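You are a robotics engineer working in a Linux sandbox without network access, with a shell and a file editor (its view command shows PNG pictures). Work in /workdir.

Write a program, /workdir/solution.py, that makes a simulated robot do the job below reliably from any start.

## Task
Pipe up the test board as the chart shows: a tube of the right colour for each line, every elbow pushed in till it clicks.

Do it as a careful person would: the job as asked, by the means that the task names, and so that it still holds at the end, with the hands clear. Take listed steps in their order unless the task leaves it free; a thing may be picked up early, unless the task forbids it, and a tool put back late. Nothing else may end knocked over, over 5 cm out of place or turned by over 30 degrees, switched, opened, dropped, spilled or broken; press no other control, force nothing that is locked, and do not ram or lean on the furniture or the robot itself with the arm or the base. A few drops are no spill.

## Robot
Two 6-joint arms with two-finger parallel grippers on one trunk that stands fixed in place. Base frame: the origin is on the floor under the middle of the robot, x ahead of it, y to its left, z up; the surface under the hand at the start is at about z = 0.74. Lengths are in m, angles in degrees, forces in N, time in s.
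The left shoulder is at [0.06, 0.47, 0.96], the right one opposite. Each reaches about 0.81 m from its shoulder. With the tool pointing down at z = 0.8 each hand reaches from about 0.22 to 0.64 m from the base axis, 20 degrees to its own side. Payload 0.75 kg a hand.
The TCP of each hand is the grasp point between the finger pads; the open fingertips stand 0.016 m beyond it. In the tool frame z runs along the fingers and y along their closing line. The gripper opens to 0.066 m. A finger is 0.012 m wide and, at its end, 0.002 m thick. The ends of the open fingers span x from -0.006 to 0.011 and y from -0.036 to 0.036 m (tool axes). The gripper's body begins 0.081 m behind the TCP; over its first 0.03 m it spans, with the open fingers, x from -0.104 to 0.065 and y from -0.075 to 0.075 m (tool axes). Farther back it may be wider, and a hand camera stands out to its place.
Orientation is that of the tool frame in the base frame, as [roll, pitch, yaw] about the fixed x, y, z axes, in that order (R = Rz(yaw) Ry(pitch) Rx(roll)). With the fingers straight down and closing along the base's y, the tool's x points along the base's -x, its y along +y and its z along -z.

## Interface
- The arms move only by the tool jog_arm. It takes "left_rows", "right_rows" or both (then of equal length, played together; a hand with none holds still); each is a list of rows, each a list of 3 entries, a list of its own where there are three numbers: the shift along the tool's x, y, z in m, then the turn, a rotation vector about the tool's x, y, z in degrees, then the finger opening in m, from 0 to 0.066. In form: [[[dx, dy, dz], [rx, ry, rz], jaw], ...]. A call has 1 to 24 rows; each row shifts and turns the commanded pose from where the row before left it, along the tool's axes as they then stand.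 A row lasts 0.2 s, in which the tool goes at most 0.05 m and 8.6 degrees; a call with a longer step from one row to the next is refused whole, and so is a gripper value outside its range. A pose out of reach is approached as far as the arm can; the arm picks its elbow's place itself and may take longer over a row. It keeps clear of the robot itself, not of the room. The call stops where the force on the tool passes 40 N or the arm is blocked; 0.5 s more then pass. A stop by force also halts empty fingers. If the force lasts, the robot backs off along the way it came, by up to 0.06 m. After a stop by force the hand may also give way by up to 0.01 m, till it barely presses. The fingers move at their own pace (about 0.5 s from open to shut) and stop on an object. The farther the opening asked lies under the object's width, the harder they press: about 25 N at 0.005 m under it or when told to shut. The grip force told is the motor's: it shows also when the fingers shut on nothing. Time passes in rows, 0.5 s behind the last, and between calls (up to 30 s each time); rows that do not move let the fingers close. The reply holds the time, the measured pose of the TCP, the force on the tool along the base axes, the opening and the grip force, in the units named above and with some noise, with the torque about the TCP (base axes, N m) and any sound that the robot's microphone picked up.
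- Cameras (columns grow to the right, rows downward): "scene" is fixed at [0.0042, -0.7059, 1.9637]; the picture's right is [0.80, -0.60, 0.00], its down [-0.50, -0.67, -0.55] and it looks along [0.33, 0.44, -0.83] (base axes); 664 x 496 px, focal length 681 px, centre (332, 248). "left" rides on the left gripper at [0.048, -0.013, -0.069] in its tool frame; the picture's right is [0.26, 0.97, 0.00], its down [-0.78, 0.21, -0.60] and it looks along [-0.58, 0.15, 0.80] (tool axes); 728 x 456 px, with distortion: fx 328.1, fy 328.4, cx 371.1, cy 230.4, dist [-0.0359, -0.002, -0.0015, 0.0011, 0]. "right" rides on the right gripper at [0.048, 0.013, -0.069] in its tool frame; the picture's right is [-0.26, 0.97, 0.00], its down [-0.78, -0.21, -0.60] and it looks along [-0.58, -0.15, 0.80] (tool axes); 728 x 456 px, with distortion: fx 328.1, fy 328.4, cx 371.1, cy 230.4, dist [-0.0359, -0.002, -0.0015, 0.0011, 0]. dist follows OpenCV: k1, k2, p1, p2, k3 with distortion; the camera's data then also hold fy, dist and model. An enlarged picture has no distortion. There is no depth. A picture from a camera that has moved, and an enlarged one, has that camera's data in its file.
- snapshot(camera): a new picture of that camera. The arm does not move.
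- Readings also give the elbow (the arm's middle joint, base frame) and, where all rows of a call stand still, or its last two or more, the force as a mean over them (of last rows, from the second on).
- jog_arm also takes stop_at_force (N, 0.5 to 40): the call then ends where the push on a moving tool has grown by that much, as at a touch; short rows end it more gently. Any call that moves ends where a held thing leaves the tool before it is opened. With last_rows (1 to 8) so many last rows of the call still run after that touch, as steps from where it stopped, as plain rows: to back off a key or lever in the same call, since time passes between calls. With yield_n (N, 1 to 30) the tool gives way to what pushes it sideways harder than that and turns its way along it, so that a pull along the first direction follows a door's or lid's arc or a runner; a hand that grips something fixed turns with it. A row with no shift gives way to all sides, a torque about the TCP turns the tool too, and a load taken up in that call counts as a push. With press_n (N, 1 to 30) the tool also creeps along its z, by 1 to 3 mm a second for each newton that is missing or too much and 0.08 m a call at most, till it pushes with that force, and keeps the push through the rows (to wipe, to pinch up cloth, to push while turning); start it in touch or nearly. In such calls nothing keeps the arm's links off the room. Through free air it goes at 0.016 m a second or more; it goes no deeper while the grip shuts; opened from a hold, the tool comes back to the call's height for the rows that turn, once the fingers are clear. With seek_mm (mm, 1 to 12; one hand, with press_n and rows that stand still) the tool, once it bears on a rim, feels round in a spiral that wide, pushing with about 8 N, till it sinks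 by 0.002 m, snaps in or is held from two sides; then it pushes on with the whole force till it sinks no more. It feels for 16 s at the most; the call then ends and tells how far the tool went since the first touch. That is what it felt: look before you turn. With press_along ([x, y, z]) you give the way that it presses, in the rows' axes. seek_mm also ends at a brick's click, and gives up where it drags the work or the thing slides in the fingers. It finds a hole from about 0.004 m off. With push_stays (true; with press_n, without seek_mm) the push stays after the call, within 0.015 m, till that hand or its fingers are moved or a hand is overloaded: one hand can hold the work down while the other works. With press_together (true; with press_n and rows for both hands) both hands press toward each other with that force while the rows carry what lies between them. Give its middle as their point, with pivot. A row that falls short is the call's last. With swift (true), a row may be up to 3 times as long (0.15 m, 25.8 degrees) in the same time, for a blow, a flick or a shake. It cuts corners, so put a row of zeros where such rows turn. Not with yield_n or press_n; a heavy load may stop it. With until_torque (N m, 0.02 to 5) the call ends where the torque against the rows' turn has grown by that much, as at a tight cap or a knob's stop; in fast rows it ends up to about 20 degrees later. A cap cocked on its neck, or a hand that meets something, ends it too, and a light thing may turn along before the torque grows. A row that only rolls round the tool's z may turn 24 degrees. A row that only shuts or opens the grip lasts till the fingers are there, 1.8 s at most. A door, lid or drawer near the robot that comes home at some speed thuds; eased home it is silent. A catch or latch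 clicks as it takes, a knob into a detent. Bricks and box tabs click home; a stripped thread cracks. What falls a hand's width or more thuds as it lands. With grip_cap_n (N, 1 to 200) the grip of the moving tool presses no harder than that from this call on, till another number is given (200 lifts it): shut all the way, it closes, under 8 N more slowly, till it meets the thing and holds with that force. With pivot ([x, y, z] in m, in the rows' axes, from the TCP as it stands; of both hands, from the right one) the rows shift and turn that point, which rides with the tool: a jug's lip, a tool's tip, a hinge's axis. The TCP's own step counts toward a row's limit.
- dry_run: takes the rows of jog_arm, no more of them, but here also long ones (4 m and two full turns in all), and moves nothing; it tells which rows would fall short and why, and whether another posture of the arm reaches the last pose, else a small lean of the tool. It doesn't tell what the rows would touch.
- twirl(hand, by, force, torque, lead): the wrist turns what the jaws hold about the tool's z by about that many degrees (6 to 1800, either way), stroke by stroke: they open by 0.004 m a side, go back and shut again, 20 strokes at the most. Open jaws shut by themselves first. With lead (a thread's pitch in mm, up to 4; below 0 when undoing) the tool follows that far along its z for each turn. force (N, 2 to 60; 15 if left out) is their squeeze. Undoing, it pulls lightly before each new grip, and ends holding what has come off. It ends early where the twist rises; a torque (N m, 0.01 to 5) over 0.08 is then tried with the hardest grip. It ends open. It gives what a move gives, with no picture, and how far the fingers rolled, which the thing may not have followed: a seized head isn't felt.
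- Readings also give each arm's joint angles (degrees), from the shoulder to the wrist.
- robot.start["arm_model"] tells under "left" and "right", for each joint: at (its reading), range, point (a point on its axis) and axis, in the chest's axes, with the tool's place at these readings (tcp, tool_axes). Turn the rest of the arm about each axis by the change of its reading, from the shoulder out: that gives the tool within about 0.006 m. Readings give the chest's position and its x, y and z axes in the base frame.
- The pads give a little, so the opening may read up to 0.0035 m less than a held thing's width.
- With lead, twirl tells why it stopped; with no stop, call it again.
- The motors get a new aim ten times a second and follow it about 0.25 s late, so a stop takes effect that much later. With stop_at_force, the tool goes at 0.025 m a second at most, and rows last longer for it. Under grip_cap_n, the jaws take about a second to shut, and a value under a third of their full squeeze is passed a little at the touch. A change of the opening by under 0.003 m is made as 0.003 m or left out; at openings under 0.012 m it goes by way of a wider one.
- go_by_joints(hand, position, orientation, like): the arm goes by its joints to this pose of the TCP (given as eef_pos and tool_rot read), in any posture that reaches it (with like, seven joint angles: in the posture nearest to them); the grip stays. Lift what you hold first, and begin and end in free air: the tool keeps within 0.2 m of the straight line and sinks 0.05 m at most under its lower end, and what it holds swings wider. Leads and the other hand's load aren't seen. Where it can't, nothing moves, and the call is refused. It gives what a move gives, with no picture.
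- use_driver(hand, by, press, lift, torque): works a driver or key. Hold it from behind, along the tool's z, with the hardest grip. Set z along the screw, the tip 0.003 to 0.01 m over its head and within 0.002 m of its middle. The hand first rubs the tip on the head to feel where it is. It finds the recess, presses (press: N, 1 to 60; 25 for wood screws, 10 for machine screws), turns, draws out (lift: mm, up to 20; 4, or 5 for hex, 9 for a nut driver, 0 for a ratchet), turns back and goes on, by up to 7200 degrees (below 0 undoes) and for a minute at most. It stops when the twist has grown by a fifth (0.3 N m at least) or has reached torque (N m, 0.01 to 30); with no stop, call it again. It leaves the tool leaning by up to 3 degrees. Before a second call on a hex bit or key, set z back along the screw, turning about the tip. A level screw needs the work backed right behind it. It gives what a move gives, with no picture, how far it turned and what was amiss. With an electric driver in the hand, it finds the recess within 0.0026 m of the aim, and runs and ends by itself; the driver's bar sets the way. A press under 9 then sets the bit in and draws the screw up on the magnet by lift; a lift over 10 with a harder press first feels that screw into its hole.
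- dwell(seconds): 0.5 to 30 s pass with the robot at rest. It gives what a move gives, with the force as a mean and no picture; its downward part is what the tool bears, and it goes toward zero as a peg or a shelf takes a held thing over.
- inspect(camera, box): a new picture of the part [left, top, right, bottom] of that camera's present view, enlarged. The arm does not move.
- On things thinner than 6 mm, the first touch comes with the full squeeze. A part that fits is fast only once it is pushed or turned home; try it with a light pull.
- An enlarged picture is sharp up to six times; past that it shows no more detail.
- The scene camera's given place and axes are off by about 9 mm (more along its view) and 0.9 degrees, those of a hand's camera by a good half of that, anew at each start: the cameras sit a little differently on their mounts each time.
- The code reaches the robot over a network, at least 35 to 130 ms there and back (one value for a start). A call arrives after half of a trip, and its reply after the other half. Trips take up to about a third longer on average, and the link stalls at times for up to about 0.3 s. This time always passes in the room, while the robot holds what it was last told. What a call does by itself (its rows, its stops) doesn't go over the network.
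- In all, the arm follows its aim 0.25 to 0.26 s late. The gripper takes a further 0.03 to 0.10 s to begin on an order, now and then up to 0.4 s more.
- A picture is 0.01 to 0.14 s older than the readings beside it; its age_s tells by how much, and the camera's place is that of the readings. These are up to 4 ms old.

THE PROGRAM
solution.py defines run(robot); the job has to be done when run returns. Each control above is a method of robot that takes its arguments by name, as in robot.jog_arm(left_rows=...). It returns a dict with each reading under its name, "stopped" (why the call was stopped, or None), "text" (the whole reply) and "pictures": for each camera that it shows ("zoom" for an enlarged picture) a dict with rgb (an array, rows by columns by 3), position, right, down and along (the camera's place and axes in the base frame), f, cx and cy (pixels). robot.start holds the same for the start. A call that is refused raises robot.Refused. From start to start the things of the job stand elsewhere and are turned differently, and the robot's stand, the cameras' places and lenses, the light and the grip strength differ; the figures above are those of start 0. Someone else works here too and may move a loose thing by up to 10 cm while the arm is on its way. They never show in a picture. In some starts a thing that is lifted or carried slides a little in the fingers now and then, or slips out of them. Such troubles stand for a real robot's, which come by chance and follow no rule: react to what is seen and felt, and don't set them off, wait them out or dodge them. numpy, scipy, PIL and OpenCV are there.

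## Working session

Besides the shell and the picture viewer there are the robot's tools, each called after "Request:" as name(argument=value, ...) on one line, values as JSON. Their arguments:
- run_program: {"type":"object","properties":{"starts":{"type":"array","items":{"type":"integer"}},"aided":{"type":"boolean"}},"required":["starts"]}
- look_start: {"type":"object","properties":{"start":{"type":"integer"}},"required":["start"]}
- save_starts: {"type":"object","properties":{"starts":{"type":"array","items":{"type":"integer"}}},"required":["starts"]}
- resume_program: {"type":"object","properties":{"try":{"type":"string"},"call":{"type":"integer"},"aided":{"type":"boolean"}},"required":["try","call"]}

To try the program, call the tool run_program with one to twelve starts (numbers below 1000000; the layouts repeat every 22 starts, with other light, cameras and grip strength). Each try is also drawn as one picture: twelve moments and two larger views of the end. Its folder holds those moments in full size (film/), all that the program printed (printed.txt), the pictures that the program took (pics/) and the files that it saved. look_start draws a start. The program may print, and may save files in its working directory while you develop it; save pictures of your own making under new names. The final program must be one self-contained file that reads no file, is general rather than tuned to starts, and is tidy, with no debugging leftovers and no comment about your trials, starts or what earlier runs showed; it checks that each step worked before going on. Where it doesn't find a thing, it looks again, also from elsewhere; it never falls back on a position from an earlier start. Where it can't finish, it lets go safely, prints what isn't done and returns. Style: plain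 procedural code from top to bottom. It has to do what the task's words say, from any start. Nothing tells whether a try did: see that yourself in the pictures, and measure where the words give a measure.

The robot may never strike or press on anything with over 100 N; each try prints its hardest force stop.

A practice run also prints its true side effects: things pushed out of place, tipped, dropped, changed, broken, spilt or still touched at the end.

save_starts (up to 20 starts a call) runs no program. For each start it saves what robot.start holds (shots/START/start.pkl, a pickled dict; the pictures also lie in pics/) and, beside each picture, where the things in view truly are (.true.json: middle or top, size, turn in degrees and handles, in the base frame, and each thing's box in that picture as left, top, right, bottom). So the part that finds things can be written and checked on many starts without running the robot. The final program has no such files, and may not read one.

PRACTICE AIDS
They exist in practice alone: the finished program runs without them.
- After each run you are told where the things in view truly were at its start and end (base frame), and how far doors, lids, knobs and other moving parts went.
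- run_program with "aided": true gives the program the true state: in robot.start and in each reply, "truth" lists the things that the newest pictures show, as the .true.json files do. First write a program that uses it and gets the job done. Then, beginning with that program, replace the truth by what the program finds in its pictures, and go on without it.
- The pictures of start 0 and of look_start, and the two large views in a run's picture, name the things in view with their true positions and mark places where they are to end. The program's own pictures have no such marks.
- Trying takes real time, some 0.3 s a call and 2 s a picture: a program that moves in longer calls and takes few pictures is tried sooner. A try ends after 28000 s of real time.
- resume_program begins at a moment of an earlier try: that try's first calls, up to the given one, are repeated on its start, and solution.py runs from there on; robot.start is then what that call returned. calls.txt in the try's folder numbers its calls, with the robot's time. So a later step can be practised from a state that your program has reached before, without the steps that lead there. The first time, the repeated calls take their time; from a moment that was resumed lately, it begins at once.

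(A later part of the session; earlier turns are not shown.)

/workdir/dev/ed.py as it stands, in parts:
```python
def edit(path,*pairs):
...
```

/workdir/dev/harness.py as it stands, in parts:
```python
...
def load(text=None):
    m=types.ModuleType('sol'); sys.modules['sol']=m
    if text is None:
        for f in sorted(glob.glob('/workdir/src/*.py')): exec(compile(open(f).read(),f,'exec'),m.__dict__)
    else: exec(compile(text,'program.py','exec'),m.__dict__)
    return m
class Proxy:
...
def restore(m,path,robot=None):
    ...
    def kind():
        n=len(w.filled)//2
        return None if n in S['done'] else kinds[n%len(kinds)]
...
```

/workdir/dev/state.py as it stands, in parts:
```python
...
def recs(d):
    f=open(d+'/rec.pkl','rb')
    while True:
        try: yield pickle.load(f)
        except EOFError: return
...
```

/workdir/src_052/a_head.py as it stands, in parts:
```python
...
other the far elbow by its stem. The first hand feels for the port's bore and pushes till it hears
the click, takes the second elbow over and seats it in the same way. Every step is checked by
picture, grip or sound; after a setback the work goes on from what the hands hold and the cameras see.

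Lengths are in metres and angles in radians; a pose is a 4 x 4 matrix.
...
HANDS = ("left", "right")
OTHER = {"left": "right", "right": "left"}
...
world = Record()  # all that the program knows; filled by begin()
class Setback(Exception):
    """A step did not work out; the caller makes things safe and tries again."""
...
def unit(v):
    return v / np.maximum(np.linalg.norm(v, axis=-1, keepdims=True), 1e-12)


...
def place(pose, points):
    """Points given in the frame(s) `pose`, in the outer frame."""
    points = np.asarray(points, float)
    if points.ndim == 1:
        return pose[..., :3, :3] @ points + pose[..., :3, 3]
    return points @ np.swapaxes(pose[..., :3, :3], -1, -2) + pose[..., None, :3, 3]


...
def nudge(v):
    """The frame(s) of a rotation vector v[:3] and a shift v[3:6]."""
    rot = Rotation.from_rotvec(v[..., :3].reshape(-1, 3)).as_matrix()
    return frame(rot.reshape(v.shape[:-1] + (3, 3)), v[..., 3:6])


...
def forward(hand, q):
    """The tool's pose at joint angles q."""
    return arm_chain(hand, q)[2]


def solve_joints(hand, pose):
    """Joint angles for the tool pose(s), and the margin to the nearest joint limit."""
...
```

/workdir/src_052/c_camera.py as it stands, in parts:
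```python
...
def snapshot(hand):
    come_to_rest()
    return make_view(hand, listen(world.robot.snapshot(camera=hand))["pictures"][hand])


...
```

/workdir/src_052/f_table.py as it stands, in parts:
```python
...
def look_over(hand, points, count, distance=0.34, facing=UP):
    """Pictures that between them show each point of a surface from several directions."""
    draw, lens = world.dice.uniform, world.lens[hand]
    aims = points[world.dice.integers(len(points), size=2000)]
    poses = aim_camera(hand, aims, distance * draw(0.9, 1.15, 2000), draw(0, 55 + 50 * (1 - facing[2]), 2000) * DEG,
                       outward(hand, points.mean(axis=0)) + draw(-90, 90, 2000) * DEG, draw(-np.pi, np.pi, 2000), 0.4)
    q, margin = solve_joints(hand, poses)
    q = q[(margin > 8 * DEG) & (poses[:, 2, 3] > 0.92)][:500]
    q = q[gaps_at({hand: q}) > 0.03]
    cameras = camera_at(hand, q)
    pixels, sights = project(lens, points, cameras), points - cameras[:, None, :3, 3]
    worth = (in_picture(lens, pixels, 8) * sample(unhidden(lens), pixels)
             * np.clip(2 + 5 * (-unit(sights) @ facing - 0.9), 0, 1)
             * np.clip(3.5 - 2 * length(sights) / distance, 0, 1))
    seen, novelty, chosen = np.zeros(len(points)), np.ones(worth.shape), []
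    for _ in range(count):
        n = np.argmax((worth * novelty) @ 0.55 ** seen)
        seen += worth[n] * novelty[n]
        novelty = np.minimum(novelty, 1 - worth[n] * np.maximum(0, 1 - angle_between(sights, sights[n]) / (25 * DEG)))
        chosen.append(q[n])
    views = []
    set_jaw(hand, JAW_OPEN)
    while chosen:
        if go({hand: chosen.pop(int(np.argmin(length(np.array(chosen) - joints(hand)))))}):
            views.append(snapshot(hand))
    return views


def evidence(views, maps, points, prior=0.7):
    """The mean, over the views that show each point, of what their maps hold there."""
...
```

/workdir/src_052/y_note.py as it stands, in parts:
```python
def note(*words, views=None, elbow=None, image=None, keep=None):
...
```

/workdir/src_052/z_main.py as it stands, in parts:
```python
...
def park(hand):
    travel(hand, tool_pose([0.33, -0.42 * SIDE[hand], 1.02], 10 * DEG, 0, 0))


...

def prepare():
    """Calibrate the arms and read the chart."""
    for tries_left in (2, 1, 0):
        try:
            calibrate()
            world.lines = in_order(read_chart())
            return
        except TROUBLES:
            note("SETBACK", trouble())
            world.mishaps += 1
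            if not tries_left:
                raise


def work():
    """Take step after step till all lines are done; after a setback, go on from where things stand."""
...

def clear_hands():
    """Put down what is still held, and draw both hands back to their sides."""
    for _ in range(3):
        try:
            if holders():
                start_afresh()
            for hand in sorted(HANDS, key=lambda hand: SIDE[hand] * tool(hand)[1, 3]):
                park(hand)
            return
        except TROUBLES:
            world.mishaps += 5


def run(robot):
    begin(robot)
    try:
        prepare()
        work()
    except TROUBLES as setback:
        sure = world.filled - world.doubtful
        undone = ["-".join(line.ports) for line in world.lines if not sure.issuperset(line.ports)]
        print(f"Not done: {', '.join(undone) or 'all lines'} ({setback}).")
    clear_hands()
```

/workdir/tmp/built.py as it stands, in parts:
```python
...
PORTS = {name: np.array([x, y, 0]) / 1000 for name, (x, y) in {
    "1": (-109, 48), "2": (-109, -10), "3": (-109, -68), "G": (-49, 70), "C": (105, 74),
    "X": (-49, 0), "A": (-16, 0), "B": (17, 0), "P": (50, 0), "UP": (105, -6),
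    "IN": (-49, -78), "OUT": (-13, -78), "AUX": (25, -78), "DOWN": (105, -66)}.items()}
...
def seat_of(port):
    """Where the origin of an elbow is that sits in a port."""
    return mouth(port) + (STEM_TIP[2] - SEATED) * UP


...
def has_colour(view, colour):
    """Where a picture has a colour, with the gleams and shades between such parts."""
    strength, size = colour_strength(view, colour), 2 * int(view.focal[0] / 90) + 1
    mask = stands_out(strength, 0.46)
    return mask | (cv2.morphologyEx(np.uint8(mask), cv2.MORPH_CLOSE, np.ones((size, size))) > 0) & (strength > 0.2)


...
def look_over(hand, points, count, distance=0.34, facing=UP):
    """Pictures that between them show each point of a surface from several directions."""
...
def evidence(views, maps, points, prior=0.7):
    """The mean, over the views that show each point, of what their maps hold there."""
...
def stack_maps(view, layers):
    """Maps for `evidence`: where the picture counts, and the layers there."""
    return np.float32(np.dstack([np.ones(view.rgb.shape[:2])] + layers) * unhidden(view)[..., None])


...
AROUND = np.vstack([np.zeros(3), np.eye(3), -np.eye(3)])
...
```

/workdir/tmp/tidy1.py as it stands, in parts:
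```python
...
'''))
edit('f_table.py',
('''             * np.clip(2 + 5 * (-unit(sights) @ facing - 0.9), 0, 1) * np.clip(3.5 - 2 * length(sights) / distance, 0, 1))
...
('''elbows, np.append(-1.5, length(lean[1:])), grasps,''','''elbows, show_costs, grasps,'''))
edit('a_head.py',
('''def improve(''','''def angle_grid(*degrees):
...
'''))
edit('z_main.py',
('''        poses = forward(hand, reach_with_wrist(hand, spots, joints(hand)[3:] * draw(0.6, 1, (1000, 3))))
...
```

```bash
cd /workdir && cat > tmp/e1.py <<'EOF'
from ed import edit
edit('z_main.py',
('''def clear_hands():''','''def unseen_ports(hand):
    """Look over the finished board; returns the ports in which no elbow of their line's colour is seen."""
    park(OTHER[hand])
    views, unseen = look_over(hand, np.array([seat_of(port) for port in PORTS]), 6, 0.25), set()
    for line in world.lines:
        maps = [stack_maps(view, [has_colour(view, line.colour)]) for view in views]
        for port in line.ports:
            note("final", port, evidence(views, maps, seat_of(port) + 0.003 * AROUND, 0.1)[0].mean())
            if evidence(views, maps, seat_of(port) + 0.003 * AROUND, 0.1)[0].mean() < 0.3:
                unseen.add(port)
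    return unseen


def pipe_up():
    """Work till the board is seen to be as the chart shows it."""
    for hand in HANDS + HANDS[:1]:
        work()
        world.doubtful |= unseen_ports(hand)
        if not world.doubtful:
            return
    raise Setback("an elbow is felt in its port but not seen")


def clear_hands():'''),
('''        prepare()
        work()
''','''        prepare()
        pipe_up()
'''),
('''        print(f"Not done: {', '.join(undone) or 'all lines'} ({setback}).")
''','''        rest = ", ".join(undone) or ("the last look at the board" if world.lines else "all lines")
        print(f"Not done: {rest} ({setback}).")
'''))
edit('a_head.py',
('''the click, takes the second elbow over and seats it in the same way. Every step is checked by
picture, grip or sound; after a setback the work goes on from what the hands hold and the cameras see.
''','''the click, takes the second elbow over and seats it in the same way. At the end each elbow is pressed
once more and the board is looked over. Every step is checked by picture, grip or sound; after a
setback the work goes on from what the hands hold and the cameras see.
'''))
EOF
dev/py tmp/e1.py; python3 dev/build.py tmp/built.py; tail -22 tmp/built.py; cat dev/noclicks.py | head -30; sed -n 90,120p dev/harness.py; grep -h SETBACK runs/051_start[67]*/log.txt | sed 's/^\[[^]]*\] //' | cut -c1-70 | sort | uniq -c | sort -rn
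```

```text
unused: set()
2674 lines, longest 120
    for _ in range(3):
        try:
            if holders():
                start_afresh()
            for hand in sorted(HANDS, key=lambda hand: SIDE[hand] * tool(hand)[1, 3]):
                park(hand)
            return
        except TROUBLES:
            world.mishaps += 5


def run(robot):
    begin(robot)
    try:
        prepare()
        pipe_up()
    except TROUBLES as setback:
        sure = world.filled - world.doubtful
        undone = ["-".join(line.ports) for line in world.lines if not sure.issuperset(line.ports)]
        rest = ", ".join(undone) or ("the last look at the board" if world.lines else "all lines")
        print(f"Not done: {rest} ({setback}).")
    clear_hands()
"""noclicks.py RUN_start@call ...: the views at the port in the visit that ended at that call"""
import sys; from harness import *; import cv2,re
m=load(); ims=[]
for a in sys.argv[1:]:
    s,n=a.split('@'); R,s=s.split(':'); d=f'/workdir/runs/{R}_start{s}'
    L=open(d+'/log.txt').read(); k=max(int(x) for x in re.findall(r'\[(\d+) \d+s\] brushed',L) if int(x)<=int(n))
    f=[f for f in sorted(glob.glob(d+'/v*_refit.pkl')) if int(f.split('/v')[-1][:4])<=k][-1]
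    vs,elbow,colour=load_views(f); port=re.search(rf'\[{n} \d+s\] SETBACK.*port (\w+)',L); port=port[1] if port else ''
    for v in (vs+vs)[:2]:
        im=v.rgb.copy()
        cv2.putText(im,a+' '+port,(5,30),0,1.1,(255,0,255),2); ims.append(cv2.resize(im,(480,300),interpolation=cv2.INTER_AREA))
while len(ims)%4: ims.append(ims[0]*0)
cv2.imwrite('/workdir/tmp/a.png',np.vstack([np.hstack(ims[i:i+4]) for i in range(0,len(ims),4)])[...,::-1])
        if k=='drop' and one and w.anchor is None or k=='dropa' and one and w.anchor is not None and w.grip[H[0]].kind=='body': mark(); slip(H[0])
        if k=='down' and len(H)==2 or k=='downa' and one and w.anchor is not None: mark(); w.mishaps=6
        if k=='long' and len(H)==1 and not one: mark(); w.mishaps=2
        return step0()
    def press(hand,port,offset,force):
        press0(hand,port,offset,force)
        if force[2]==-12 and not w.clicked and (kind()=='half' or kind()=='halfa' and w.anchor is not None):
            mark(); m.set_jaw(hand,0.026); m.glide(hand,m.shifted(m.tool(hand),0.04*m.UP)); m.set_jaw(hand,0); m.check_grips()
    m.next_step,m.press=next_step,press
      6 SETBACK the elbow is not in the fingers as it should be
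      4 SETBACK the elbow did not click into port A
      3 SETBACK the elbow was not found
      3 SETBACK the elbow is not where it was
      2 SETBACK the tube slipped out of the right hand
      2 SETBACK the elbow did not click into port G
      2 SETBACK the elbow did not click into port C
      2 SETBACK the elbow did not click into port 3
      1 SETBACK the tube slipped out of the left hand
      1 SETBACK the right arm finds no free way
      1 SETBACK the left arm finds no free way
      1 SETBACK the fingers missed the elbow
      1 SETBACK the elbow did not click into port X
      1 SETBACK stopped in row 7 (right hand): the held thing left the tool; t
      1 SETBACK stopped in row 4 (right hand): the held thing left the tool; t
      1 SETBACK stopped in row 20 (left hand): the held thing left the tool; t
      1 SETBACK stopped in row 11 (right hand): the force on the tool passed i
      1 SETBACK stopped in row 11 (left hand): the held thing left the tool; t
      1 SETBACK no way was found to show the tube
```

```bash
cd /workdir && cat > tmp/e1.py <<'EOF'
from ed import edit
edit('f_table.py',
('''            views.append(snapshot(hand))
    return views
''','''            views.append(snapshot(hand))
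    if not views:
        raise Setback(f"the {hand} arm finds no way to look")
    return views
'''))
EOF
dev/py tmp/e1.py; grep -H "did not click" runs/051_start{69,71}/log.txt | cut -c1-100; A=$(grep -H "did not click" runs/051_start{69,71}/log.txt | sed -E 's/runs\/051_start([0-9]+)\/log.txt:\[([0-9]+).*/051:\1@\2/'); dev/py dev/noclicks.py $A; awk '{n=$1; gsub(/[^0-9]/,"",n); if (n+0>=1300 && n+0<=1334) print}' runs/051_start69/log.txt | cut -c1-150
```

```text
runs/051_start69/log.txt:[1333 2279s] SETBACK the elbow did not click into port G
runs/051_start69/log.txt:[1401 2416s] SETBACK the elbow did not click into port G
runs/051_start71/log.txt:[333 575s] SETBACK the elbow did not click into port C
runs/051_start71/log.txt:[394 683s] SETBACK the elbow did not click into port C
runs/051_start71/log.txt:[1171 2149s] SETBACK the elbow did not click into port X
runs/051_start71/log.txt:[1908 3389s] SETBACK the elbow did not click into port 3
runs/051_start71/log.txt:[1944 3464s] SETBACK the elbow did not click into port 3
[1301 2221s] == step {'left': None, 'right': 'body'} anchor 13
[1304 2226s] refit 0.9231 shift [-0.4214 -0.3073  0.0447] turn [ 0.2871  0.1554 -1.3312]
[1306 2228s] ring left [[-0.3036 -0.2255  0.    ]]
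[1307 2228s] ring right [[0.2672 0.3177 0.    ]]
[1307 2228s] refit 0.7143 shift [ 0.6245 -0.1372  0.5457] turn [ 0.1457 -1.0933  2.3661]
[1307 2228s] swung 0.7273 2.2749
[1310 2238s] brushed [-0.7974  1.4747  7.1877]
[1314 2242s] above [0. 0. 0.] [-1.3365  1.3439  1.8965]
[1315 2244s] press [-1.3365  1.3439  0.    ] [-0. -0. -3.] tip [-2.9269  2.6228 -0.6114] [-1.6, -2.0, 8.1]
[1316 2246s] press [ 0.7447 -0.6674 -0.6114] [ 1.1171 -1.001  -4.5   ] tip [-2.6662  2.8457 -0.666 ] [-10.0, -6.9, 9.6]
[1317 2248s] press [ 0.0374 -2.2919 -0.666 ] [ 0.6985 -1.3274 -4.5   ] tip [-2.788   0.9435 -0.7964] [11.2, 13.1, 0.1]
[1318 2250s] press [ 1.2541  1.1502 -0.7964] [ 1.498   0.0766 -4.5   ] tip [ 0.0414  0.9412 -4.1033] [-13.9, -11.1, 7.4]
[1319 2252s] press [ 0.0414  0.9412 -4.1033] [-0. -0. -8.] tip [-0.1937  0.3509 -7.7927] [2.0, 1.9, 9.5]
[1320 2254s] press [-0.1937  0.3509 -7.7927] [ -0.  -0. -12.] tip [-0.0319  0.6355 -9.1906] [5.4, 3.7, 17.2]
[1321 2255s] press [-0.0319  0.6355 -9.1906] [ -0.  -0. -14.] tip [ 0.0392  0.6786 -9.4932] [-8.2, -7.7, 19.8]
[1322 2256s] press [-0.0319  0.6355 -9.4932] [ -0.  -0. -17.] tip [  0.0413   0.5468 -10.7811] [-6.2, -6.4, 23.7]
[1324 2260s] ring left []
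[1325 2260s] ring right []
[1325 2260s] refit 0.7143 shift [-0.7376 -0.3154 -0.3119] turn [ 0.1496  1.4616 -1.2721]
[1325 2260s] swung 0.76 3.0541
[1325 2260s] righted 1 [ 0.1005  0.5758 -9.5343] [0.4687 1.2524]
[1326 2265s] press [ 0.1005  0.5758 -9.5343] [ -0.  -0. -13.] tip [  0.049    0.7741 -10.0749] [-4.5, -4.6, 19.0]
[1327 2267s] press [  0.1005   0.5758 -10.0749] [ -0.  -0. -17.] tip [  0.0627   0.6958 -10.5935] [3.3, 1.9, 23.4]
[1329 2274s] pull 5 [-0.2127  0.687  -7.9867]
[1330 2275s] pull 8 [-0.1487  0.9172 -6.4789]
[1331 2277s] pull 11 [ 0.2402  1.1039 -5.1119]
[1332 2278s] pull 14 [10.4171 12.3575 31.55  ]
[1333 2279s] SETBACK the elbow did not click into port G
[1333 2279s] == step {'left': None, 'right': 'body'} anchor 13
```

View /workdir/tmp/a.png

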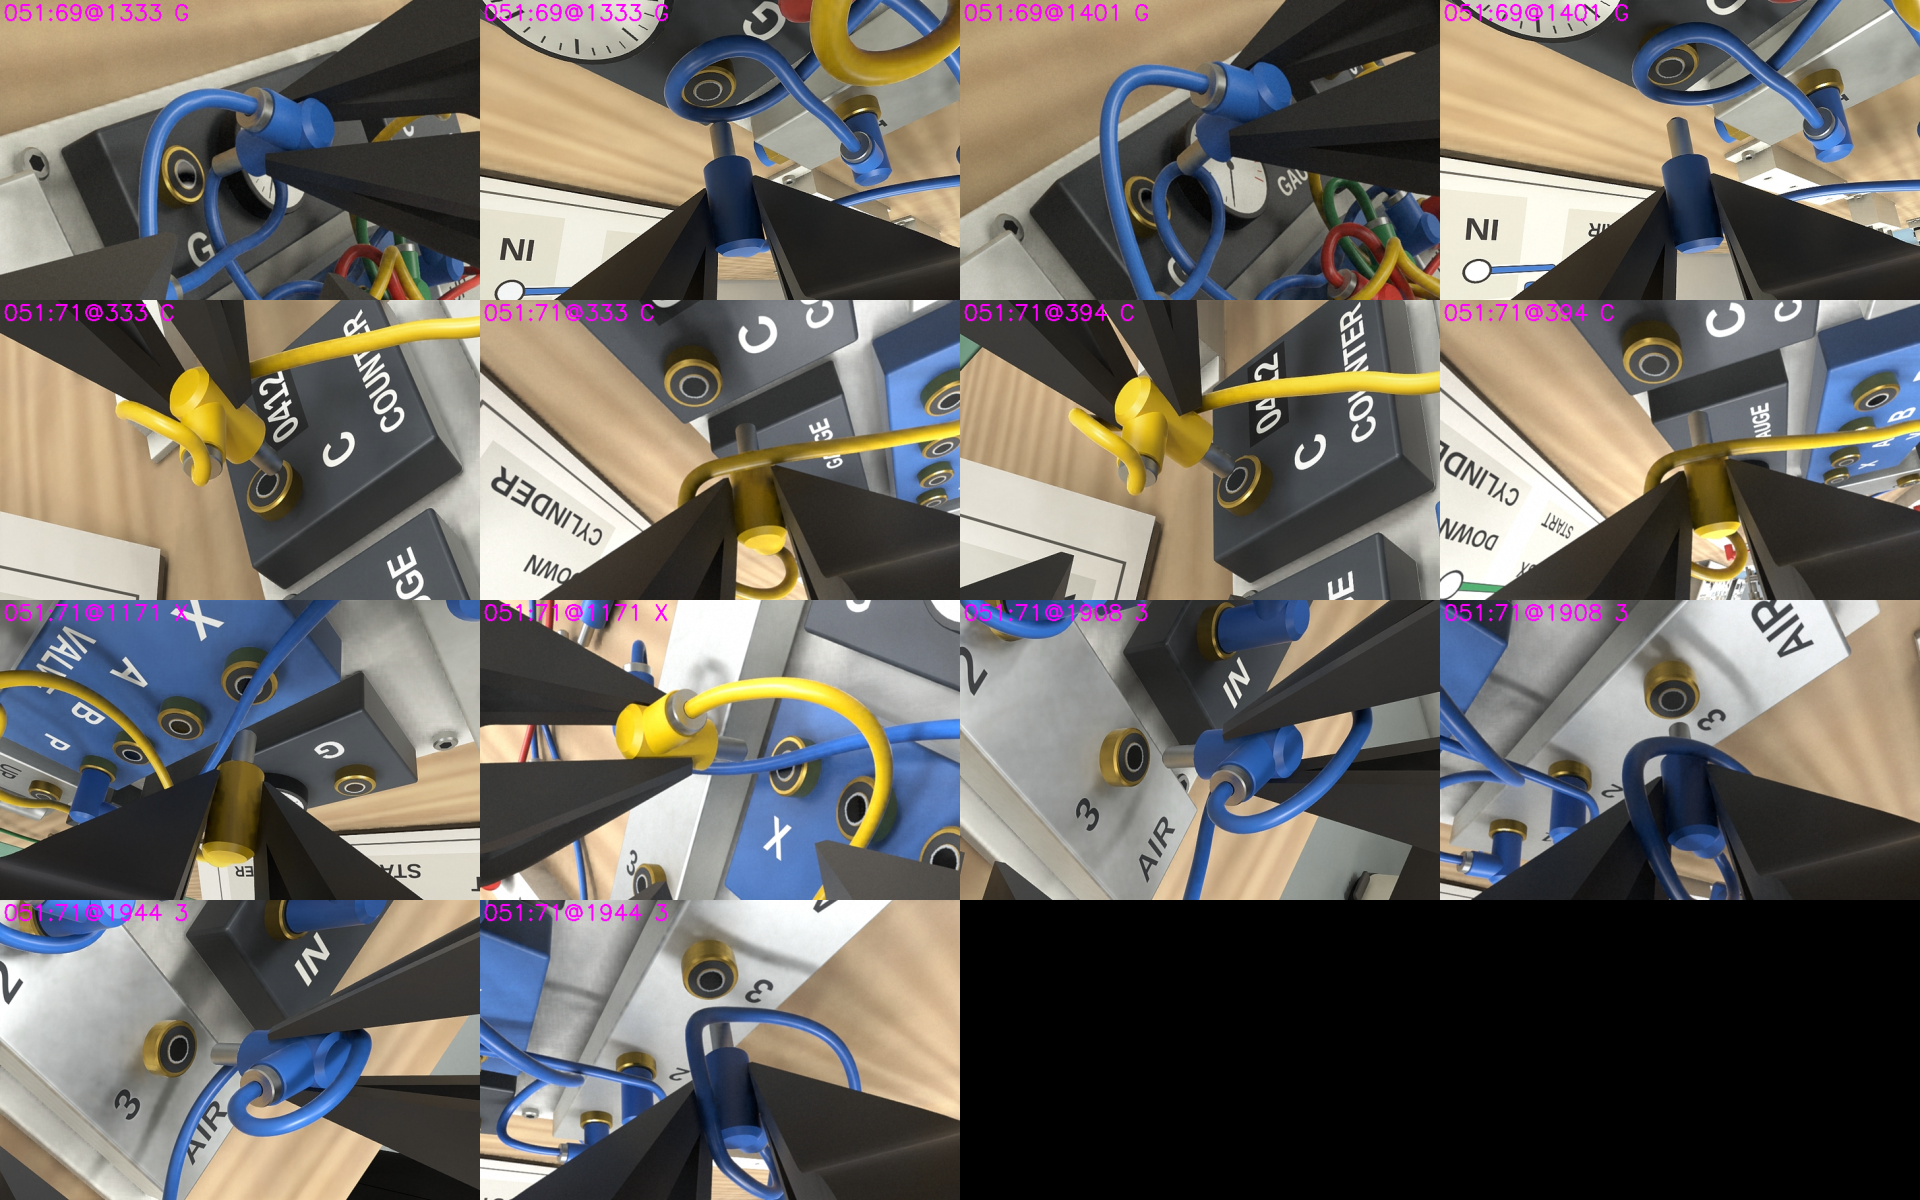

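```bash
cd /workdir && cat dev/state.py; cat > dev/wind.py <<'EOF'
"""wind.py RUN: how far the chord passes behind the held elbow's arm, and how it winds round its stem"""
import re,sys; from state import *
m=load(); w=m.world; allv=[]
for d in sorted(glob.glob(f'/workdir/runs/{sys.argv[1]}*')):
    cps={int(c[-8:-4]):c for c in glob.glob(d+'/cp*.pkl')}; cur=None; out=[]; az={h:None for h in m.HANDS}; prev=None
    log=open(d+'/log.txt').read(); ev=[(int(n),k) for n,k in re.findall(r"\[(\d+) \d+s\] .*?(pop|not click|slipped|not in the fingers|passed its)",log)]
    for r in recs(d):
        c=max([k for k in cps if k<r['n']],default=None)
        if c is None: prev=r['cmd']; continue
        if c!=cur: restore(m,cps[c]); cur=c; grip=dict(w.grip)
        P={}
        for h in m.HANDS:
            p=m.forward(h,prev[h]); L=[p]
            for s,t,j in r['kw'].get(h+'_rows',[]): p=p@m.nudge(np.append(np.array(t)*m.DEG,s)); L.append(p)
            P[h]=m.forward(h,m.solve_joints(h,np.array(L))[0]+w.offset[h])
        prev=r['cmd']
        H=[h for h in m.HANDS if grip[h] and grip[h].kind!='tube' and r['r'][h+'_opening']<0.013]
        for h in m.HANDS:
            if h not in H: az[h]=None
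        ends={h:m.place(P[h],grip[h].outlet) for h in H}
        for h in H:
            if len(H)==2: far=ends[m.OTHER[h]]
            elif w.anchor is not None: far=w.anchor
            elif grip[m.OTHER[h]] and not len(sys.argv)>2: az[h]=None; continue
            else: az[h]=None; continue
            E=P[h]@grip[h].elbow; v=m.unit(np.einsum('...ij,...i->...j',E[:,:3,:3],far-E[:,:3,3]))
            a=np.arctan2(v[:,1],v[:,0]); a=np.unwrap(np.append(a[0] if az[h] is None else az[h],a))[1:]; az[h]=a[-1]
            if len(v)>6: allv.append(v[:,0].min())
            if len(v)>3 and v[:,0].min()<-0.7: k=v[:,0].argmin(); out.append(f"{r['n']}{h[0]}{grip[h].kind[0]}{len(H)}[{v[0,0]:.1f},{v[k,0]:.2f},{v[-1,0]:.1f} z{v[k,2]:.1f} az{a[-1]/m.DEG:.0f}]")
    print(d[-3:],' '.join(out)); print('     events',ev)
print(len(allv),np.percentile(allv,[2,5,10,25,50]))
EOF
dev/py dev/wind.py 051_start[67]
```

```text
"""the program's state at a call of a try: the last checkpoint, with the readings of the last move"""
from harness import *
def recs(d):
    f=open(d+'/rec.pkl','rb')
    while True:
        try: yield pickle.load(f)
        except EOFError: return
def at(m,run,s,n):
    d=f'/workdir/runs/{run}_start{s}'
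    restore(m,[c for c in sorted(glob.glob(d+'/cp*.pkl')) if int(c[-8:-4])<n][-1])
    r=[r for r in recs(d) if r['n']<=n][-1]; m.take_readings(r['r']); m.world.command=r['cmd']; m.note=lambda *a,**k:None
    return d
def last(d,kind,n): return load_views([f for f in sorted(glob.glob(f'{d}/v*_{kind}.pkl')) if int(f.split('/v')[-1][:4])<=n][-1])
t66 225rb2[-0.7,-0.71,-0.7 z-0.0 az-133] 678ls2[1.0,-0.79,-0.8 z-0.2 az143] 681ls2[-0.8,-0.79,-0.7 z-0.2 az148] 684ls2[-0.7,-0.74,-0.7 z-0.5 az147] 685ls2[-0.7,-0.76,-0.8 z-0.4 az148] 686ls2[-0.8,-0.78,-0.7 z-0.5 az144] 687ls2[-0.7,-0.76,-0.7 z-0.3 az148] 699ls1[-0.4,-0.77,0.3 z-0.2 az65] 851ls2[1.0,-0.86,-0.9 z-0.3 az153] 854ls2[-0.9,-0.86,-0.8 z-0.3 az154] 857ls2[-0.8,-0.78,-0.8 z-0.5 az156] 859ls2[-0.8,-0.82,-0.8 z-0.4 az155] 860ls2[-0.8,-0.82,-0.7 z-0.4 az154] 861ls2[-0.7,-0.74,-0.7 z-0.6 az155] 863ls2[-0.7,-0.72,-0.7 z-0.6 az154] 866ls2[-0.6,-0.73,-0.7 z-0.6 az157]
     events []
t67 258rs2[-0.6,-0.74,-0.7 z-0.1 az138] 261rs2[-0.7,-0.77,-0.8 z-0.1 az141] 262rs2[-0.8,-0.81,-0.7 z-0.1 az137] 264rs2[-0.8,-0.76,-0.8 z-0.1 az141] 265rs2[-0.8,-0.78,-0.8 z-0.1 az142] 266rs2[-0.8,-0.80,-0.8 z-0.1 az144] 267rs2[-0.8,-0.81,-0.8 z-0.1 az145] 269rs2[-0.8,-0.82,-0.8 z-0.1 az144] 277rs1[-0.7,-0.73,-0.2 z-0.2 az103] 559rs2[-0.4,-0.81,-0.8 z0.4 az150] 562rs2[-0.8,-0.81,-0.8 z0.4 az141] 565rs2[-0.8,-0.76,-0.7 z0.2 az138] 566rs2[-0.7,-0.75,-0.7 z0.2 az139] 567rs2[-0.7,-0.75,-0.8 z0.3 az142] 569rs2[-0.8,-0.80,-0.8 z0.1 az143] 570rs2[-0.8,-0.83,-0.7 z0.2 az136] 571rs2[-0.7,-0.72,-0.7 z0.1 az135] 572rs2[-0.7,-0.71,-0.7 z0.1 az133] 583rs1[-0.7,-0.74,0.9 z-0.2 az-4] 886rs2[1.0,-0.95,-1.0 z-0.1 az163] 889rs2[-1.0,-0.95,-0.9 z-0.2 az169] 892rs2[-0.9,-0.94,-0.9 z-0.3 az171] 893rs2[-0.9,-0.95,-0.9 z-0.2 az168] 895rs2[-0.9,-0.94,-0.9 z-0.3 az172] 897rs2[-0.9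,-0.92,-0.9 z-0.4 az174] 898rs2[-0.9,-0.91,-0.9 z-0.4 az174] 899rs2[-0.9,-0.91,-0.9 z-0.4 az178] 900rs2[-0.9,-0.90,-0.9 z-0.4 az179] 901rs2[-0.9,-0.88,-0.9 z-0.5 az181] 902rs2[-0.9,-0.90,-0.9 z-0.4 az174] 909rs1[-0.9,-0.90,0.8 z-0.4 az-28] 1052ls2[0.5,-0.85,-0.9 z0.3 az-155] 1056ls2[-0.9,-0.88,-0.8 z0.3 az-148] 1062ls2[-0.8,-0.83,-0.8 z0.3 az-144] 1063ls2[-0.8,-0.84,-0.8 z0.2 az-145] 1064ls2[-0.8,-0.84,-0.8 z0.3 az-144] 1067ls2[-0.8,-0.82,-0.8 z0.3 az-148] 1068ls2[-0.8,-0.83,-0.8 z0.3 az-151] 1069ls2[-0.8,-0.83,-0.7 z0.3 az-139] 1070ls2[-0.7,-0.73,-0.7 z0.2 az-137] 1071ls2[-0.7,-0.71,-0.7 z0.2 az-134] 1075ls2[-0.6,-0.75,-0.7 z0.3 az-141] 1078ls2[-0.7,-0.75,-0.6 z0.3 az-128] 1080ls2[-0.6,-0.76,-0.8 z0.3 az-142] 1081ls2[-0.8,-0.83,-0.8 z0.3 az-151] 1082ls2[-0.8,-0.85,-0.9 z0.3 az-155] 1083ls2[-0.9,-0.93,-0.9 z0.3 az-169] 1084ls2[-0.9,-0.92,-0.2 z0.3 az-100] 1218ls2[-0.5,-0.83,-0.8 z-0.4 az-148] 1219ls2[-0.8,-0.80,-0.7 z-0.3 az-142] 1220ls2[-0.7,-0.71,-0.6 z-0.4 az-134] 1245ls2[-0.3,-1.00,0.2 z-0.0 az-284] 1246ls2[0.2,-0.93,-0.8 z-0.3 az-145] 1249ls2[-0.8,-0.81,-0.7 z-0.1 az-145] 1250ls2[-0.7,-0.78,-0.8 z-0.3 az-145] 1251ls2[-0.8,-0.79,-0.8 z-0.2 az-144] 1252ls2[-0.8,-0.95,-0.9 z-0.3 az-152] 1253ls2[-0.9,-0.88,-0.8 z-0.3 az-147] 1254ls2[-0.8,-0.76,-0.6 z-0.4 az-135] 1255ls2[-0.6,-0.77,-0.4 z-0.3 az-118] 1256ls2[-0.4,-0.80,-0.8 z-0.3 az-145] 1257ls2[-0.8,-0.82,-0.8 z-0.3 az-142] 1258ls2[-0.8,-0.80,-0.8 z-0.1 az-144] 1261ls2[-0.8,-0.80,-0.7 z-0.1 az-144] 1262ls2[-0.7,-0.84,-0.7 z-0.3 az-138] 1263ls2[-0.7,-0.74,-0.7 z-0.3 az-144] 1265ls2[-0.7,-0.73,-0.7 z-0.4 az-143] 1275ls2[-0.5,-0.70,-0.7 z-0.5 az-143] 1276ls2[-0.7,-0.78,-0.8 z-0.3 az-144] 1277ls2[-0.8,-0.80,-0.8 z-0.1 az-144] 1278ls2[-0.8,-0.81,-0.8 z-0.0 az-144] 1279ls2[-0.8,-0.91,-0.5 z-0.3 az-229] 1356ls2[-0.6,-0.99,-0.9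 z-0.1 az-199] 1359ls2[-0.9,-0.94,-0.9 z-0.1 az-203] 1360ls2[-0.9,-0.93,-0.9 z-0.2 az-199] 1363ls2[-0.9,-0.92,-0.9 z-0.2 az-200] 1364ls2[-0.9,-0.91,-0.8 z-0.2 az-212] 1365ls2[-0.8,-0.89,-0.8 z-0.3 az-216] 1366ls2[-0.8,-0.91,-0.9 z-0.2 az-202] 1367ls2[-0.9,-0.96,-0.9 z-0.3 az-197] 1367rb2[-0.6,-0.76,-0.6 z-0.1 az-130] 1369ls2[-0.9,-0.94,-0.9 z-0.1 az-199] 1372ls2[-0.9,-0.94,-0.9 z-0.1 az-203] 1374ls2[-0.9,-0.92,-0.9 z-0.3 az-203] 1375ls2[-0.9,-0.93,-0.9 z-0.2 az-202] 1376ls2[-0.9,-0.90,-0.9 z-0.3 az-203] 1379ls2[-0.9,-0.87,-0.8 z-0.3 az-206] 1381ls2[-0.8,-0.83,-0.8 z-0.4 az-207] 1382ls2[-0.8,-0.79,-0.7 z-0.4 az-211] 1383ls2[-0.7,-0.73,-0.7 z-0.5 az-212] 1384ls2[-0.7,-0.85,-0.9 z-0.4 az-203] 1391ls1[-0.7,-0.72,0.9 z-0.5 az19] 1554rs2[-0.7,-0.71,1.0 z0.7 az4]
     events [(1083, 'not click'), (1121, 'not click'), (1244, 'not click'), (1278, 'not click')]
t68 577ls2[1.0,-0.70,-0.7 z-0.7 az-186] 581ls2[-0.8,-0.79,-0.7 z-0.6 az-207] 584ls2[-0.7,-0.72,-0.7 z-0.6 az-213] 585ls2[-0.7,-0.78,-0.7 z-0.5 az-210] 754ls1[-0.6,-0.78,1.0 z-0.5 az-373] 1281ls2[1.0,-0.76,-0.8 z-0.7 az-184] 1282ls2[-0.8,-0.77,-0.8 z-0.2 az-219] 1285ls2[-0.8,-0.77,-0.6 z-0.2 az-231]
     events []
t69 469ls2[-0.7,-0.70,-0.7 z-0.4 az-140] 470ls2[-0.7,-0.70,-0.7 z-0.4 az-138] 618ls2[1.0,-0.90,-0.5 z-0.4 az238] 762ls2[0.9,-0.98,-1.0 z0.2 az179] 765ls2[-1.0,-0.98,-1.0 z0.1 az197] 768ls2[-1.0,-0.95,-0.9 z0.0 az201] 769ls2[-0.9,-0.96,-1.0 z0.1 az195] 770ls2[-1.0,-0.96,-1.0 z0.1 az193] 771ls2[-1.0,-0.98,-0.9 z0.0 az197] 772ls2[-0.9,-0.95,-0.9 z0.1 az199] 773ls2[-0.9,-0.95,-0.9 z0.0 az203] 774ls2[-0.9,-0.92,-0.9 z-0.0 az205] 776ls2[-0.9,-0.90,-0.9 z-0.1 az209] 777ls2[-0.9,-0.86,-0.8 z-0.2 az212] 779ls2[-0.8,-0.91,-0.9 z-0.0 az205] 786ls1[-0.8,-0.78,0.6 z0.0 az-37] 925rs2[1.0,-0.74,-0.7 z-0.7 az-177] 928rs2[-0.7,-0.83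,-0.8 z-0.5 az-164] 931rs2[-0.8,-0.83,-0.8 z-0.5 az-159] 933rs2[-0.8,-0.83,-0.8 z-0.5 az-168] 934rs2[-0.8,-0.89,-0.8 z-0.4 az-173] 935rs2[-0.8,-0.83,-0.8 z-0.5 az-161] 937rs2[-0.8,-0.84,-0.8 z-0.4 az-157] 938rs2[-0.8,-0.84,-0.8 z-0.4 az-156] 939rs2[-0.8,-0.84,-0.8 z-0.4 az-154] 940rs2[-0.8,-0.84,-0.8 z-0.4 az-151] 941rs2[-0.8,-0.83,-0.8 z-0.3 az-150] 942rs2[-0.8,-0.84,-0.8 z-0.4 az-156] 950rs1[-0.9,-0.91,0.9 z-0.3 az-16] 1418ls1[0.9,-0.83,-0.8 z-0.3 az-210] 1465ls1[-0.8,-0.83,0.9 z-0.3 az-20]
     events [(1333, 'not click'), (1401, 'not click')]
t70 797ls2[-0.7,-0.71,-0.7 z-0.2 az-136] 798ls2[-0.7,-0.72,-0.7 z-0.2 az-137] 799ls2[-0.7,-0.72,-0.6 z-0.2 az-131] 806ls1[-0.7,-0.74,-0.5 z-0.0 az-119] 953rs2[1.0,-0.99,-0.9 z0.1 az202] 954rs2[-0.9,-0.94,-0.9 z0.1 az199] 957rs2[-0.9,-0.94,-0.9 z0.1 az205] 960rs2[-0.9,-0.90,-0.9 z-0.2 az207] 961rs2[-0.9,-0.94,-0.9 z-0.1 az205] 964rs2[-0.9,-0.88,-0.8 z-0.2 az208] 965rs2[-0.8,-0.87,-0.9 z-0.2 az207] 966rs2[-0.9,-0.87,-0.8 z-0.2 az212] 967rs2[-0.8,-0.80,-0.8 z-0.3 az214] 968rs2[-0.8,-0.77,-0.8 z-0.4 az215] 969rs2[-0.8,-0.85,-0.8 z-0.3 az207] 976rs1[-0.7,-0.70,0.6 z-0.3 az-53] 1135rs1[-0.7,-0.83,0.8 z-0.4 az34]
     events []
t71 239ls2[-0.9,-0.90,0.9 z-0.4 az-352] 1337ls2[1.0,-0.97,-1.0 z-0.2 az170] 1340ls2[-1.0,-0.97,-0.9 z-0.2 az166] 1343ls2[-0.9,-0.91,-0.9 z-0.3 az166] 1344ls2[-0.9,-0.94,-0.9 z-0.3 az168] 1346ls2[-0.9,-0.93,-0.9 z-0.3 az164] 1347ls2[-0.9,-0.87,-0.8 z-0.4 az162] 1348ls2[-0.8,-0.85,-0.8 z-0.5 az160] 1349ls2[-0.8,-0.83,-0.8 z-0.5 az158] 1350ls2[-0.8,-0.79,-0.8 z-0.5 az155] 1351ls2[-0.8,-0.76,-0.7 z-0.6 az153] 1352ls2[-0.7,-0.84,-0.8 z-0.5 az163] 1359ls1[-0.7,-0.74,0.8 z-0.5 az7] 1553ls2[1.0,-0.86,-0.9 z-0.5 az-189] 1557ls2[-0.9,-0.87,-0.8 z-0.5 az-205] 1560ls2[-0.8,-0.81,-0.8 z-0.4 az-211] 1561ls2[-0.8,-0.81,-0.8 z-0.4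 az-205] 1563ls2[-0.8,-0.86,-0.9 z-0.4 az-201] 1564ls2[-0.9,-0.86,-0.8 z-0.4 az-203] 1565ls2[-0.8,-0.82,-0.8 z-0.5 az-210] 1567ls2[-0.8,-0.77,-0.8 z-0.4 az-213] 1568ls2[-0.8,-0.76,-0.7 z-0.4 az-218] 1569ls2[-0.7,-0.73,-0.7 z-0.4 az-221] 1570ls2[-0.7,-0.70,-0.7 z-0.4 az-223] 1571ls2[-0.7,-0.75,-0.8 z-0.4 az-214] 1578ls1[-0.8,-0.80,0.8 z-0.2 az32] 1699rs2[1.0,-0.71,-0.7 z-0.1 az-135] 1702rs2[-0.7,-0.81,-0.8 z-0.3 az-149] 1705rs2[-0.8,-0.83,-0.8 z-0.4 az-153] 1706rs2[-0.8,-0.91,-0.7 z-0.2 az-141] 1707rs2[-0.7,-0.85,-0.8 z-0.3 az-153] 1709rs2[-0.9,-0.86,-0.8 z-0.3 az-151] 1712rs2[-0.9,-0.86,-0.8 z-0.3 az-156] 1713rs2[-0.8,-0.82,-0.8 z-0.4 az-157] 1714rs2[-0.8,-0.80,-0.8 z-0.5 az-158] 1715rs2[-0.8,-0.79,-0.8 z-0.5 az-157] 1716rs2[-0.8,-0.85,-0.8 z-0.4 az-159] 1724rs1[-0.6,-0.83,0.5 z-0.2 az-47] 2011ls2[-0.1,-0.71,-0.7 z-0.4 az218] 2014ls2[-0.7,-0.79,-0.8 z-0.2 az217] 2015ls2[-0.8,-0.79,-0.8 z-0.2 az219] 2017ls2[-0.8,-0.80,-0.8 z-0.2 az214] 2018ls2[-0.8,-0.99,-0.8 z0.0 az216] 2019ls2[-0.8,-0.87,-0.7 z0.2 az222] 2020ls2[-0.7,-0.79,-0.5 z-0.1 az239] 2021ls2[-0.5,-0.79,-0.5 z-0.1 az239] 2022ls2[-0.5,-0.79,-0.7 z-0.1 az222] 2023ls2[-0.7,-0.84,-0.8 z-0.4 az207] 2024ls2[-0.8,-0.96,-0.9 z-0.2 az203] 2025ls2[-0.9,-0.89,-0.8 z-0.3 az217] 2026ls2[-0.8,-0.78,-0.8 z-0.2 az215] 2029ls2[-0.8,-0.79,-0.8 z-0.2 az217] 2031ls2[-0.8,-0.87,-0.9 z-0.3 az207] 2032ls2[-0.9,-0.87,-0.8 z-0.3 az217] 2033ls2[-0.8,-0.77,-0.8 z-0.2 az219] 2035ls2[-0.8,-0.80,-0.8 z-0.3 az214] 2037ls2[-0.8,-0.79,-0.8 z-0.2 az218] 2038ls2[-0.8,-0.78,-0.8 z-0.1 az221] 2039ls2[-0.8,-0.76,-0.7 z-0.1 az223] 2040ls2[-0.7,-0.74,-0.7 z-0.0 az224] 2041ls2[-0.7,-0.72,-0.7 z0.0 az225] 2042ls2[-0.7,-0.71,-0.7 z0.0 az225] 2043ls2[-0.7,-0.79,-0.8 z-0.1 az218]
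     events [(264, 'not in the fingers'), (333, 'not click'), (394, 'not click'), (699, 'passed its'), (701, 'passed its'), (703, 'slipped'), (723, 'slipped'), (1171, 'not click'), (1855, 'slipped'), (1908, 'not click'), (1944, 'not click')]
t72 212ls2[-0.6,-0.73,-0.7 z-0.4 az-143] 215ls2[-0.7,-0.77,-0.8 z-0.3 az-145] 216ls2[-0.8,-0.82,-0.8 z-0.3 az-144] 217ls2[-0.8,-0.76,-0.7 z-0.4 az-142] 218ls2[-0.7,-0.77,-0.8 z-0.3 az-145] 219ls2[-0.8,-0.78,-0.8 z-0.3 az-146] 220ls2[-0.8,-0.80,-0.8 z-0.3 az-146] 221ls2[-0.8,-0.80,-0.8 z-0.3 az-145] 222ls2[-0.8,-0.80,-0.8 z-0.2 az-146] 223ls2[-0.8,-0.80,-0.8 z-0.2 az-147] 230ls1[-0.7,-0.72,0.5 z-0.1 az-56] 535ls2[1.0,-0.86,-0.9 z-0.5 az-173] 538ls2[-0.9,-0.90,-0.9 z-0.4 az-186] 541ls2[-0.9,-0.90,-0.9 z-0.4 az-191] 542ls2[-0.9,-0.94,-0.9 z-0.3 az-178] 543ls2[-0.9,-0.89,-0.9 z-0.4 az-181] 544ls2[-0.9,-0.91,-0.9 z-0.4 az-191] 545ls2[-0.9,-0.91,-0.9 z-0.4 az-197] 546ls2[-0.9,-0.90,-0.9 z-0.3 az-201] 547ls2[-0.9,-0.89,-0.9 z-0.3 az-204] 548ls2[-0.9,-0.88,-0.9 z-0.3 az-207] 549ls2[-0.9,-0.89,-0.9 z-0.4 az-197] 557ls1[-1.0,-0.95,0.9 z-0.1 az24] 732ls2[-0.7,-0.80,-0.7 z0.4 az-135] 867rs2[0.9,-0.81,-0.8 z0.0 az144] 868rs2[-0.8,-0.92,-0.9 z0.1 az157] 871rs2[-0.9,-0.95,-1.0 z-0.1 az164] 874rs2[-1.0,-0.95,-0.9 z-0.1 az164] 875rs2[-0.9,-0.97,-0.9 z-0.1 az163] 877rs2[-0.9,-0.94,-0.9 z-0.2 az167] 878rs2[-0.9,-0.94,-0.9 z-0.3 az170] 879rs2[-0.9,-0.94,-0.9 z-0.3 az173] 880rs2[-0.9,-0.93,-0.9 z-0.4 az174] 881rs2[-0.9,-0.93,-0.9 z-0.3 az166] 888rs1[-1.0,-0.98,-0.7 z0.0 az-148]
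     events [(889, 'pop'), (1026, 'pop'), (1100, 'not in the fingers'), (1260, 'not in the fingers'), (1264, 'not in the fingers'), (1268, 'not in the fingers'), (1272, 'not in the fingers')]
t73 204ls2[-0.6,-0.70,-0.7 z-0.3 az138] 436ls2[1.0,-0.77,-0.8 z-0.4 az148] 439ls2[-0.8,-0.77,-0.7 z-0.4 az139] 443ls2[-0.7,-0.73,-0.7 z-0.3 az139] 608ls2[0.5,-0.88,-0.8 z-0.2 az215] 611ls2[-0.8,-0.82,-0.7 z0.1 az224] 614ls2[-0.7,-0.72,-0.7 z-0.0 az226] 616ls2[-0.7,-0.73,-0.7 z-0.0 az223] 618ls2[-0.7,-0.78,-0.7 z-0.0 az223] 621ls2[-0.7,-0.73,-0.7 z-0.0 az223] 623ls2[-0.7,-0.74,-0.6 z-0.0 az230] 1165ls2[1.0,-0.82,-0.8 z-0.3 az-149] 1166ls2[-0.8,-1.00,-0.8 z-0.1 az-213] 1169ls2[-0.8,-0.84,-0.7 z-0.0 az-222] 1172ls2[-0.7,-0.73,-0.7 z-0.1 az-223] 1174ls2[-0.7,-0.76,-0.8 z-0.2 az-220] 1175ls2[-0.8,-0.77,-0.8 z-0.1 az-219] 1176ls2[-0.8,-0.78,-0.8 z-0.1 az-219] 1177ls2[-0.8,-0.77,-0.7 z-0.1 az-223] 1178ls2[-0.7,-0.71,-0.6 z-0.2 az-229]
     events []
t74 426ls2[-0.6,-0.87,1.0 z-0.2 az-360] 598ls2[0.6,-0.86,-0.6 z-0.1 az-147] 599rb2[-0.4,-0.89,-0.2 z0.3 az255] 786rs2[0.4,-0.81,0.0 z0.3 az272] 788rs2[1.0,-0.73,-0.7 z-0.7 az538] 792rs2[-0.8,-0.84,-0.8 z-0.5 az554] 795rs2[-0.8,-0.84,-0.8 z-0.5 az558] 796rs2[-0.8,-0.89,-0.9 z-0.4 az546] 798rs2[-0.8,-0.84,-0.8 z-0.5 az559] 799rs2[-0.8,-0.83,-0.8 z-0.5 az562] 800rs2[-0.8,-0.82,-0.8 z-0.5 az565] 801rs2[-0.8,-0.82,-0.8 z-0.4 az570] 803rs2[-0.8,-0.83,-0.8 z-0.5 az562] 811rs1[-0.9,-0.85,0.9 z-0.3 az-17] 1356ls2[-0.7,-0.71,-0.7 z-0.1 az-135] 1357ls2[-0.7,-0.71,-0.6 z-0.1 az-131]
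     events [(818, 'pop'), (930, 'pop')]
1673 [-0.9162 -0.8294 -0.7041 -0.3252  0.0292]
```

```bash
cd /workdir && cmp solution.py tmp/solution_052.py && echo same && diff -r src src_052 | head -200 && wc -l solution.py
```

```text
same
diff -r src/a_head.py src_052/a_head.py
6,8c6,7
< the click, takes the second elbow over and seats it in the same way. At the end each elbow is pressed
< once more and the board is looked over. Every step is checked by picture, grip or sound; after a
< setback the work goes on from what the hands hold and the cameras see.
---
> the click, takes the second elbow over and seats it in the same way. Every step is checked by
> picture, grip or sound; after a setback the work goes on from what the hands hold and the cameras see.
diff -r src/f_table.py src_052/f_table.py
47,48d46
<     if not views:
<         raise Setback(f"the {hand} arm finds no way to look")
diff -r src/z_main.py src_052/z_main.py
282,304d281
< def unseen_ports(hand):
<     """Look over the finished board; returns the ports in which no elbow of their line's colour is seen."""
<     park(OTHER[hand])
<     views, unseen = look_over(hand, np.array([seat_of(port) for port in PORTS]), 6, 0.25), set()
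<     for line in world.lines:
<         maps = [stack_maps(view, [has_colour(view, line.colour)]) for view in views]
<         for port in line.ports:
<             note("final", port, evidence(views, maps, seat_of(port) + 0.003 * AROUND, 0.1)[0].mean())
<             if evidence(views, maps, seat_of(port) + 0.003 * AROUND, 0.1)[0].mean() < 0.3:
<                 unseen.add(port)
<     return unseen
< 
< 
< def pipe_up():
<     """Work till the board is seen to be as the chart shows it."""
<     for hand in HANDS + HANDS[:1]:
<         work()
<         world.doubtful |= unseen_ports(hand)
<         if not world.doubtful:
<             return
<     raise Setback("an elbow is felt in its port but not seen")
< 
< 
322c299
<         pipe_up()
---
>         work()
326,327c303
<         rest = ", ".join(undone) or ("the last look at the board" if world.lines else "all lines")
<         print(f"Not done: {rest} ({setback}).")
---
>         print(f"Not done: {', '.join(undone) or 'all lines'} ({setback}).")
2650 solution.py
```

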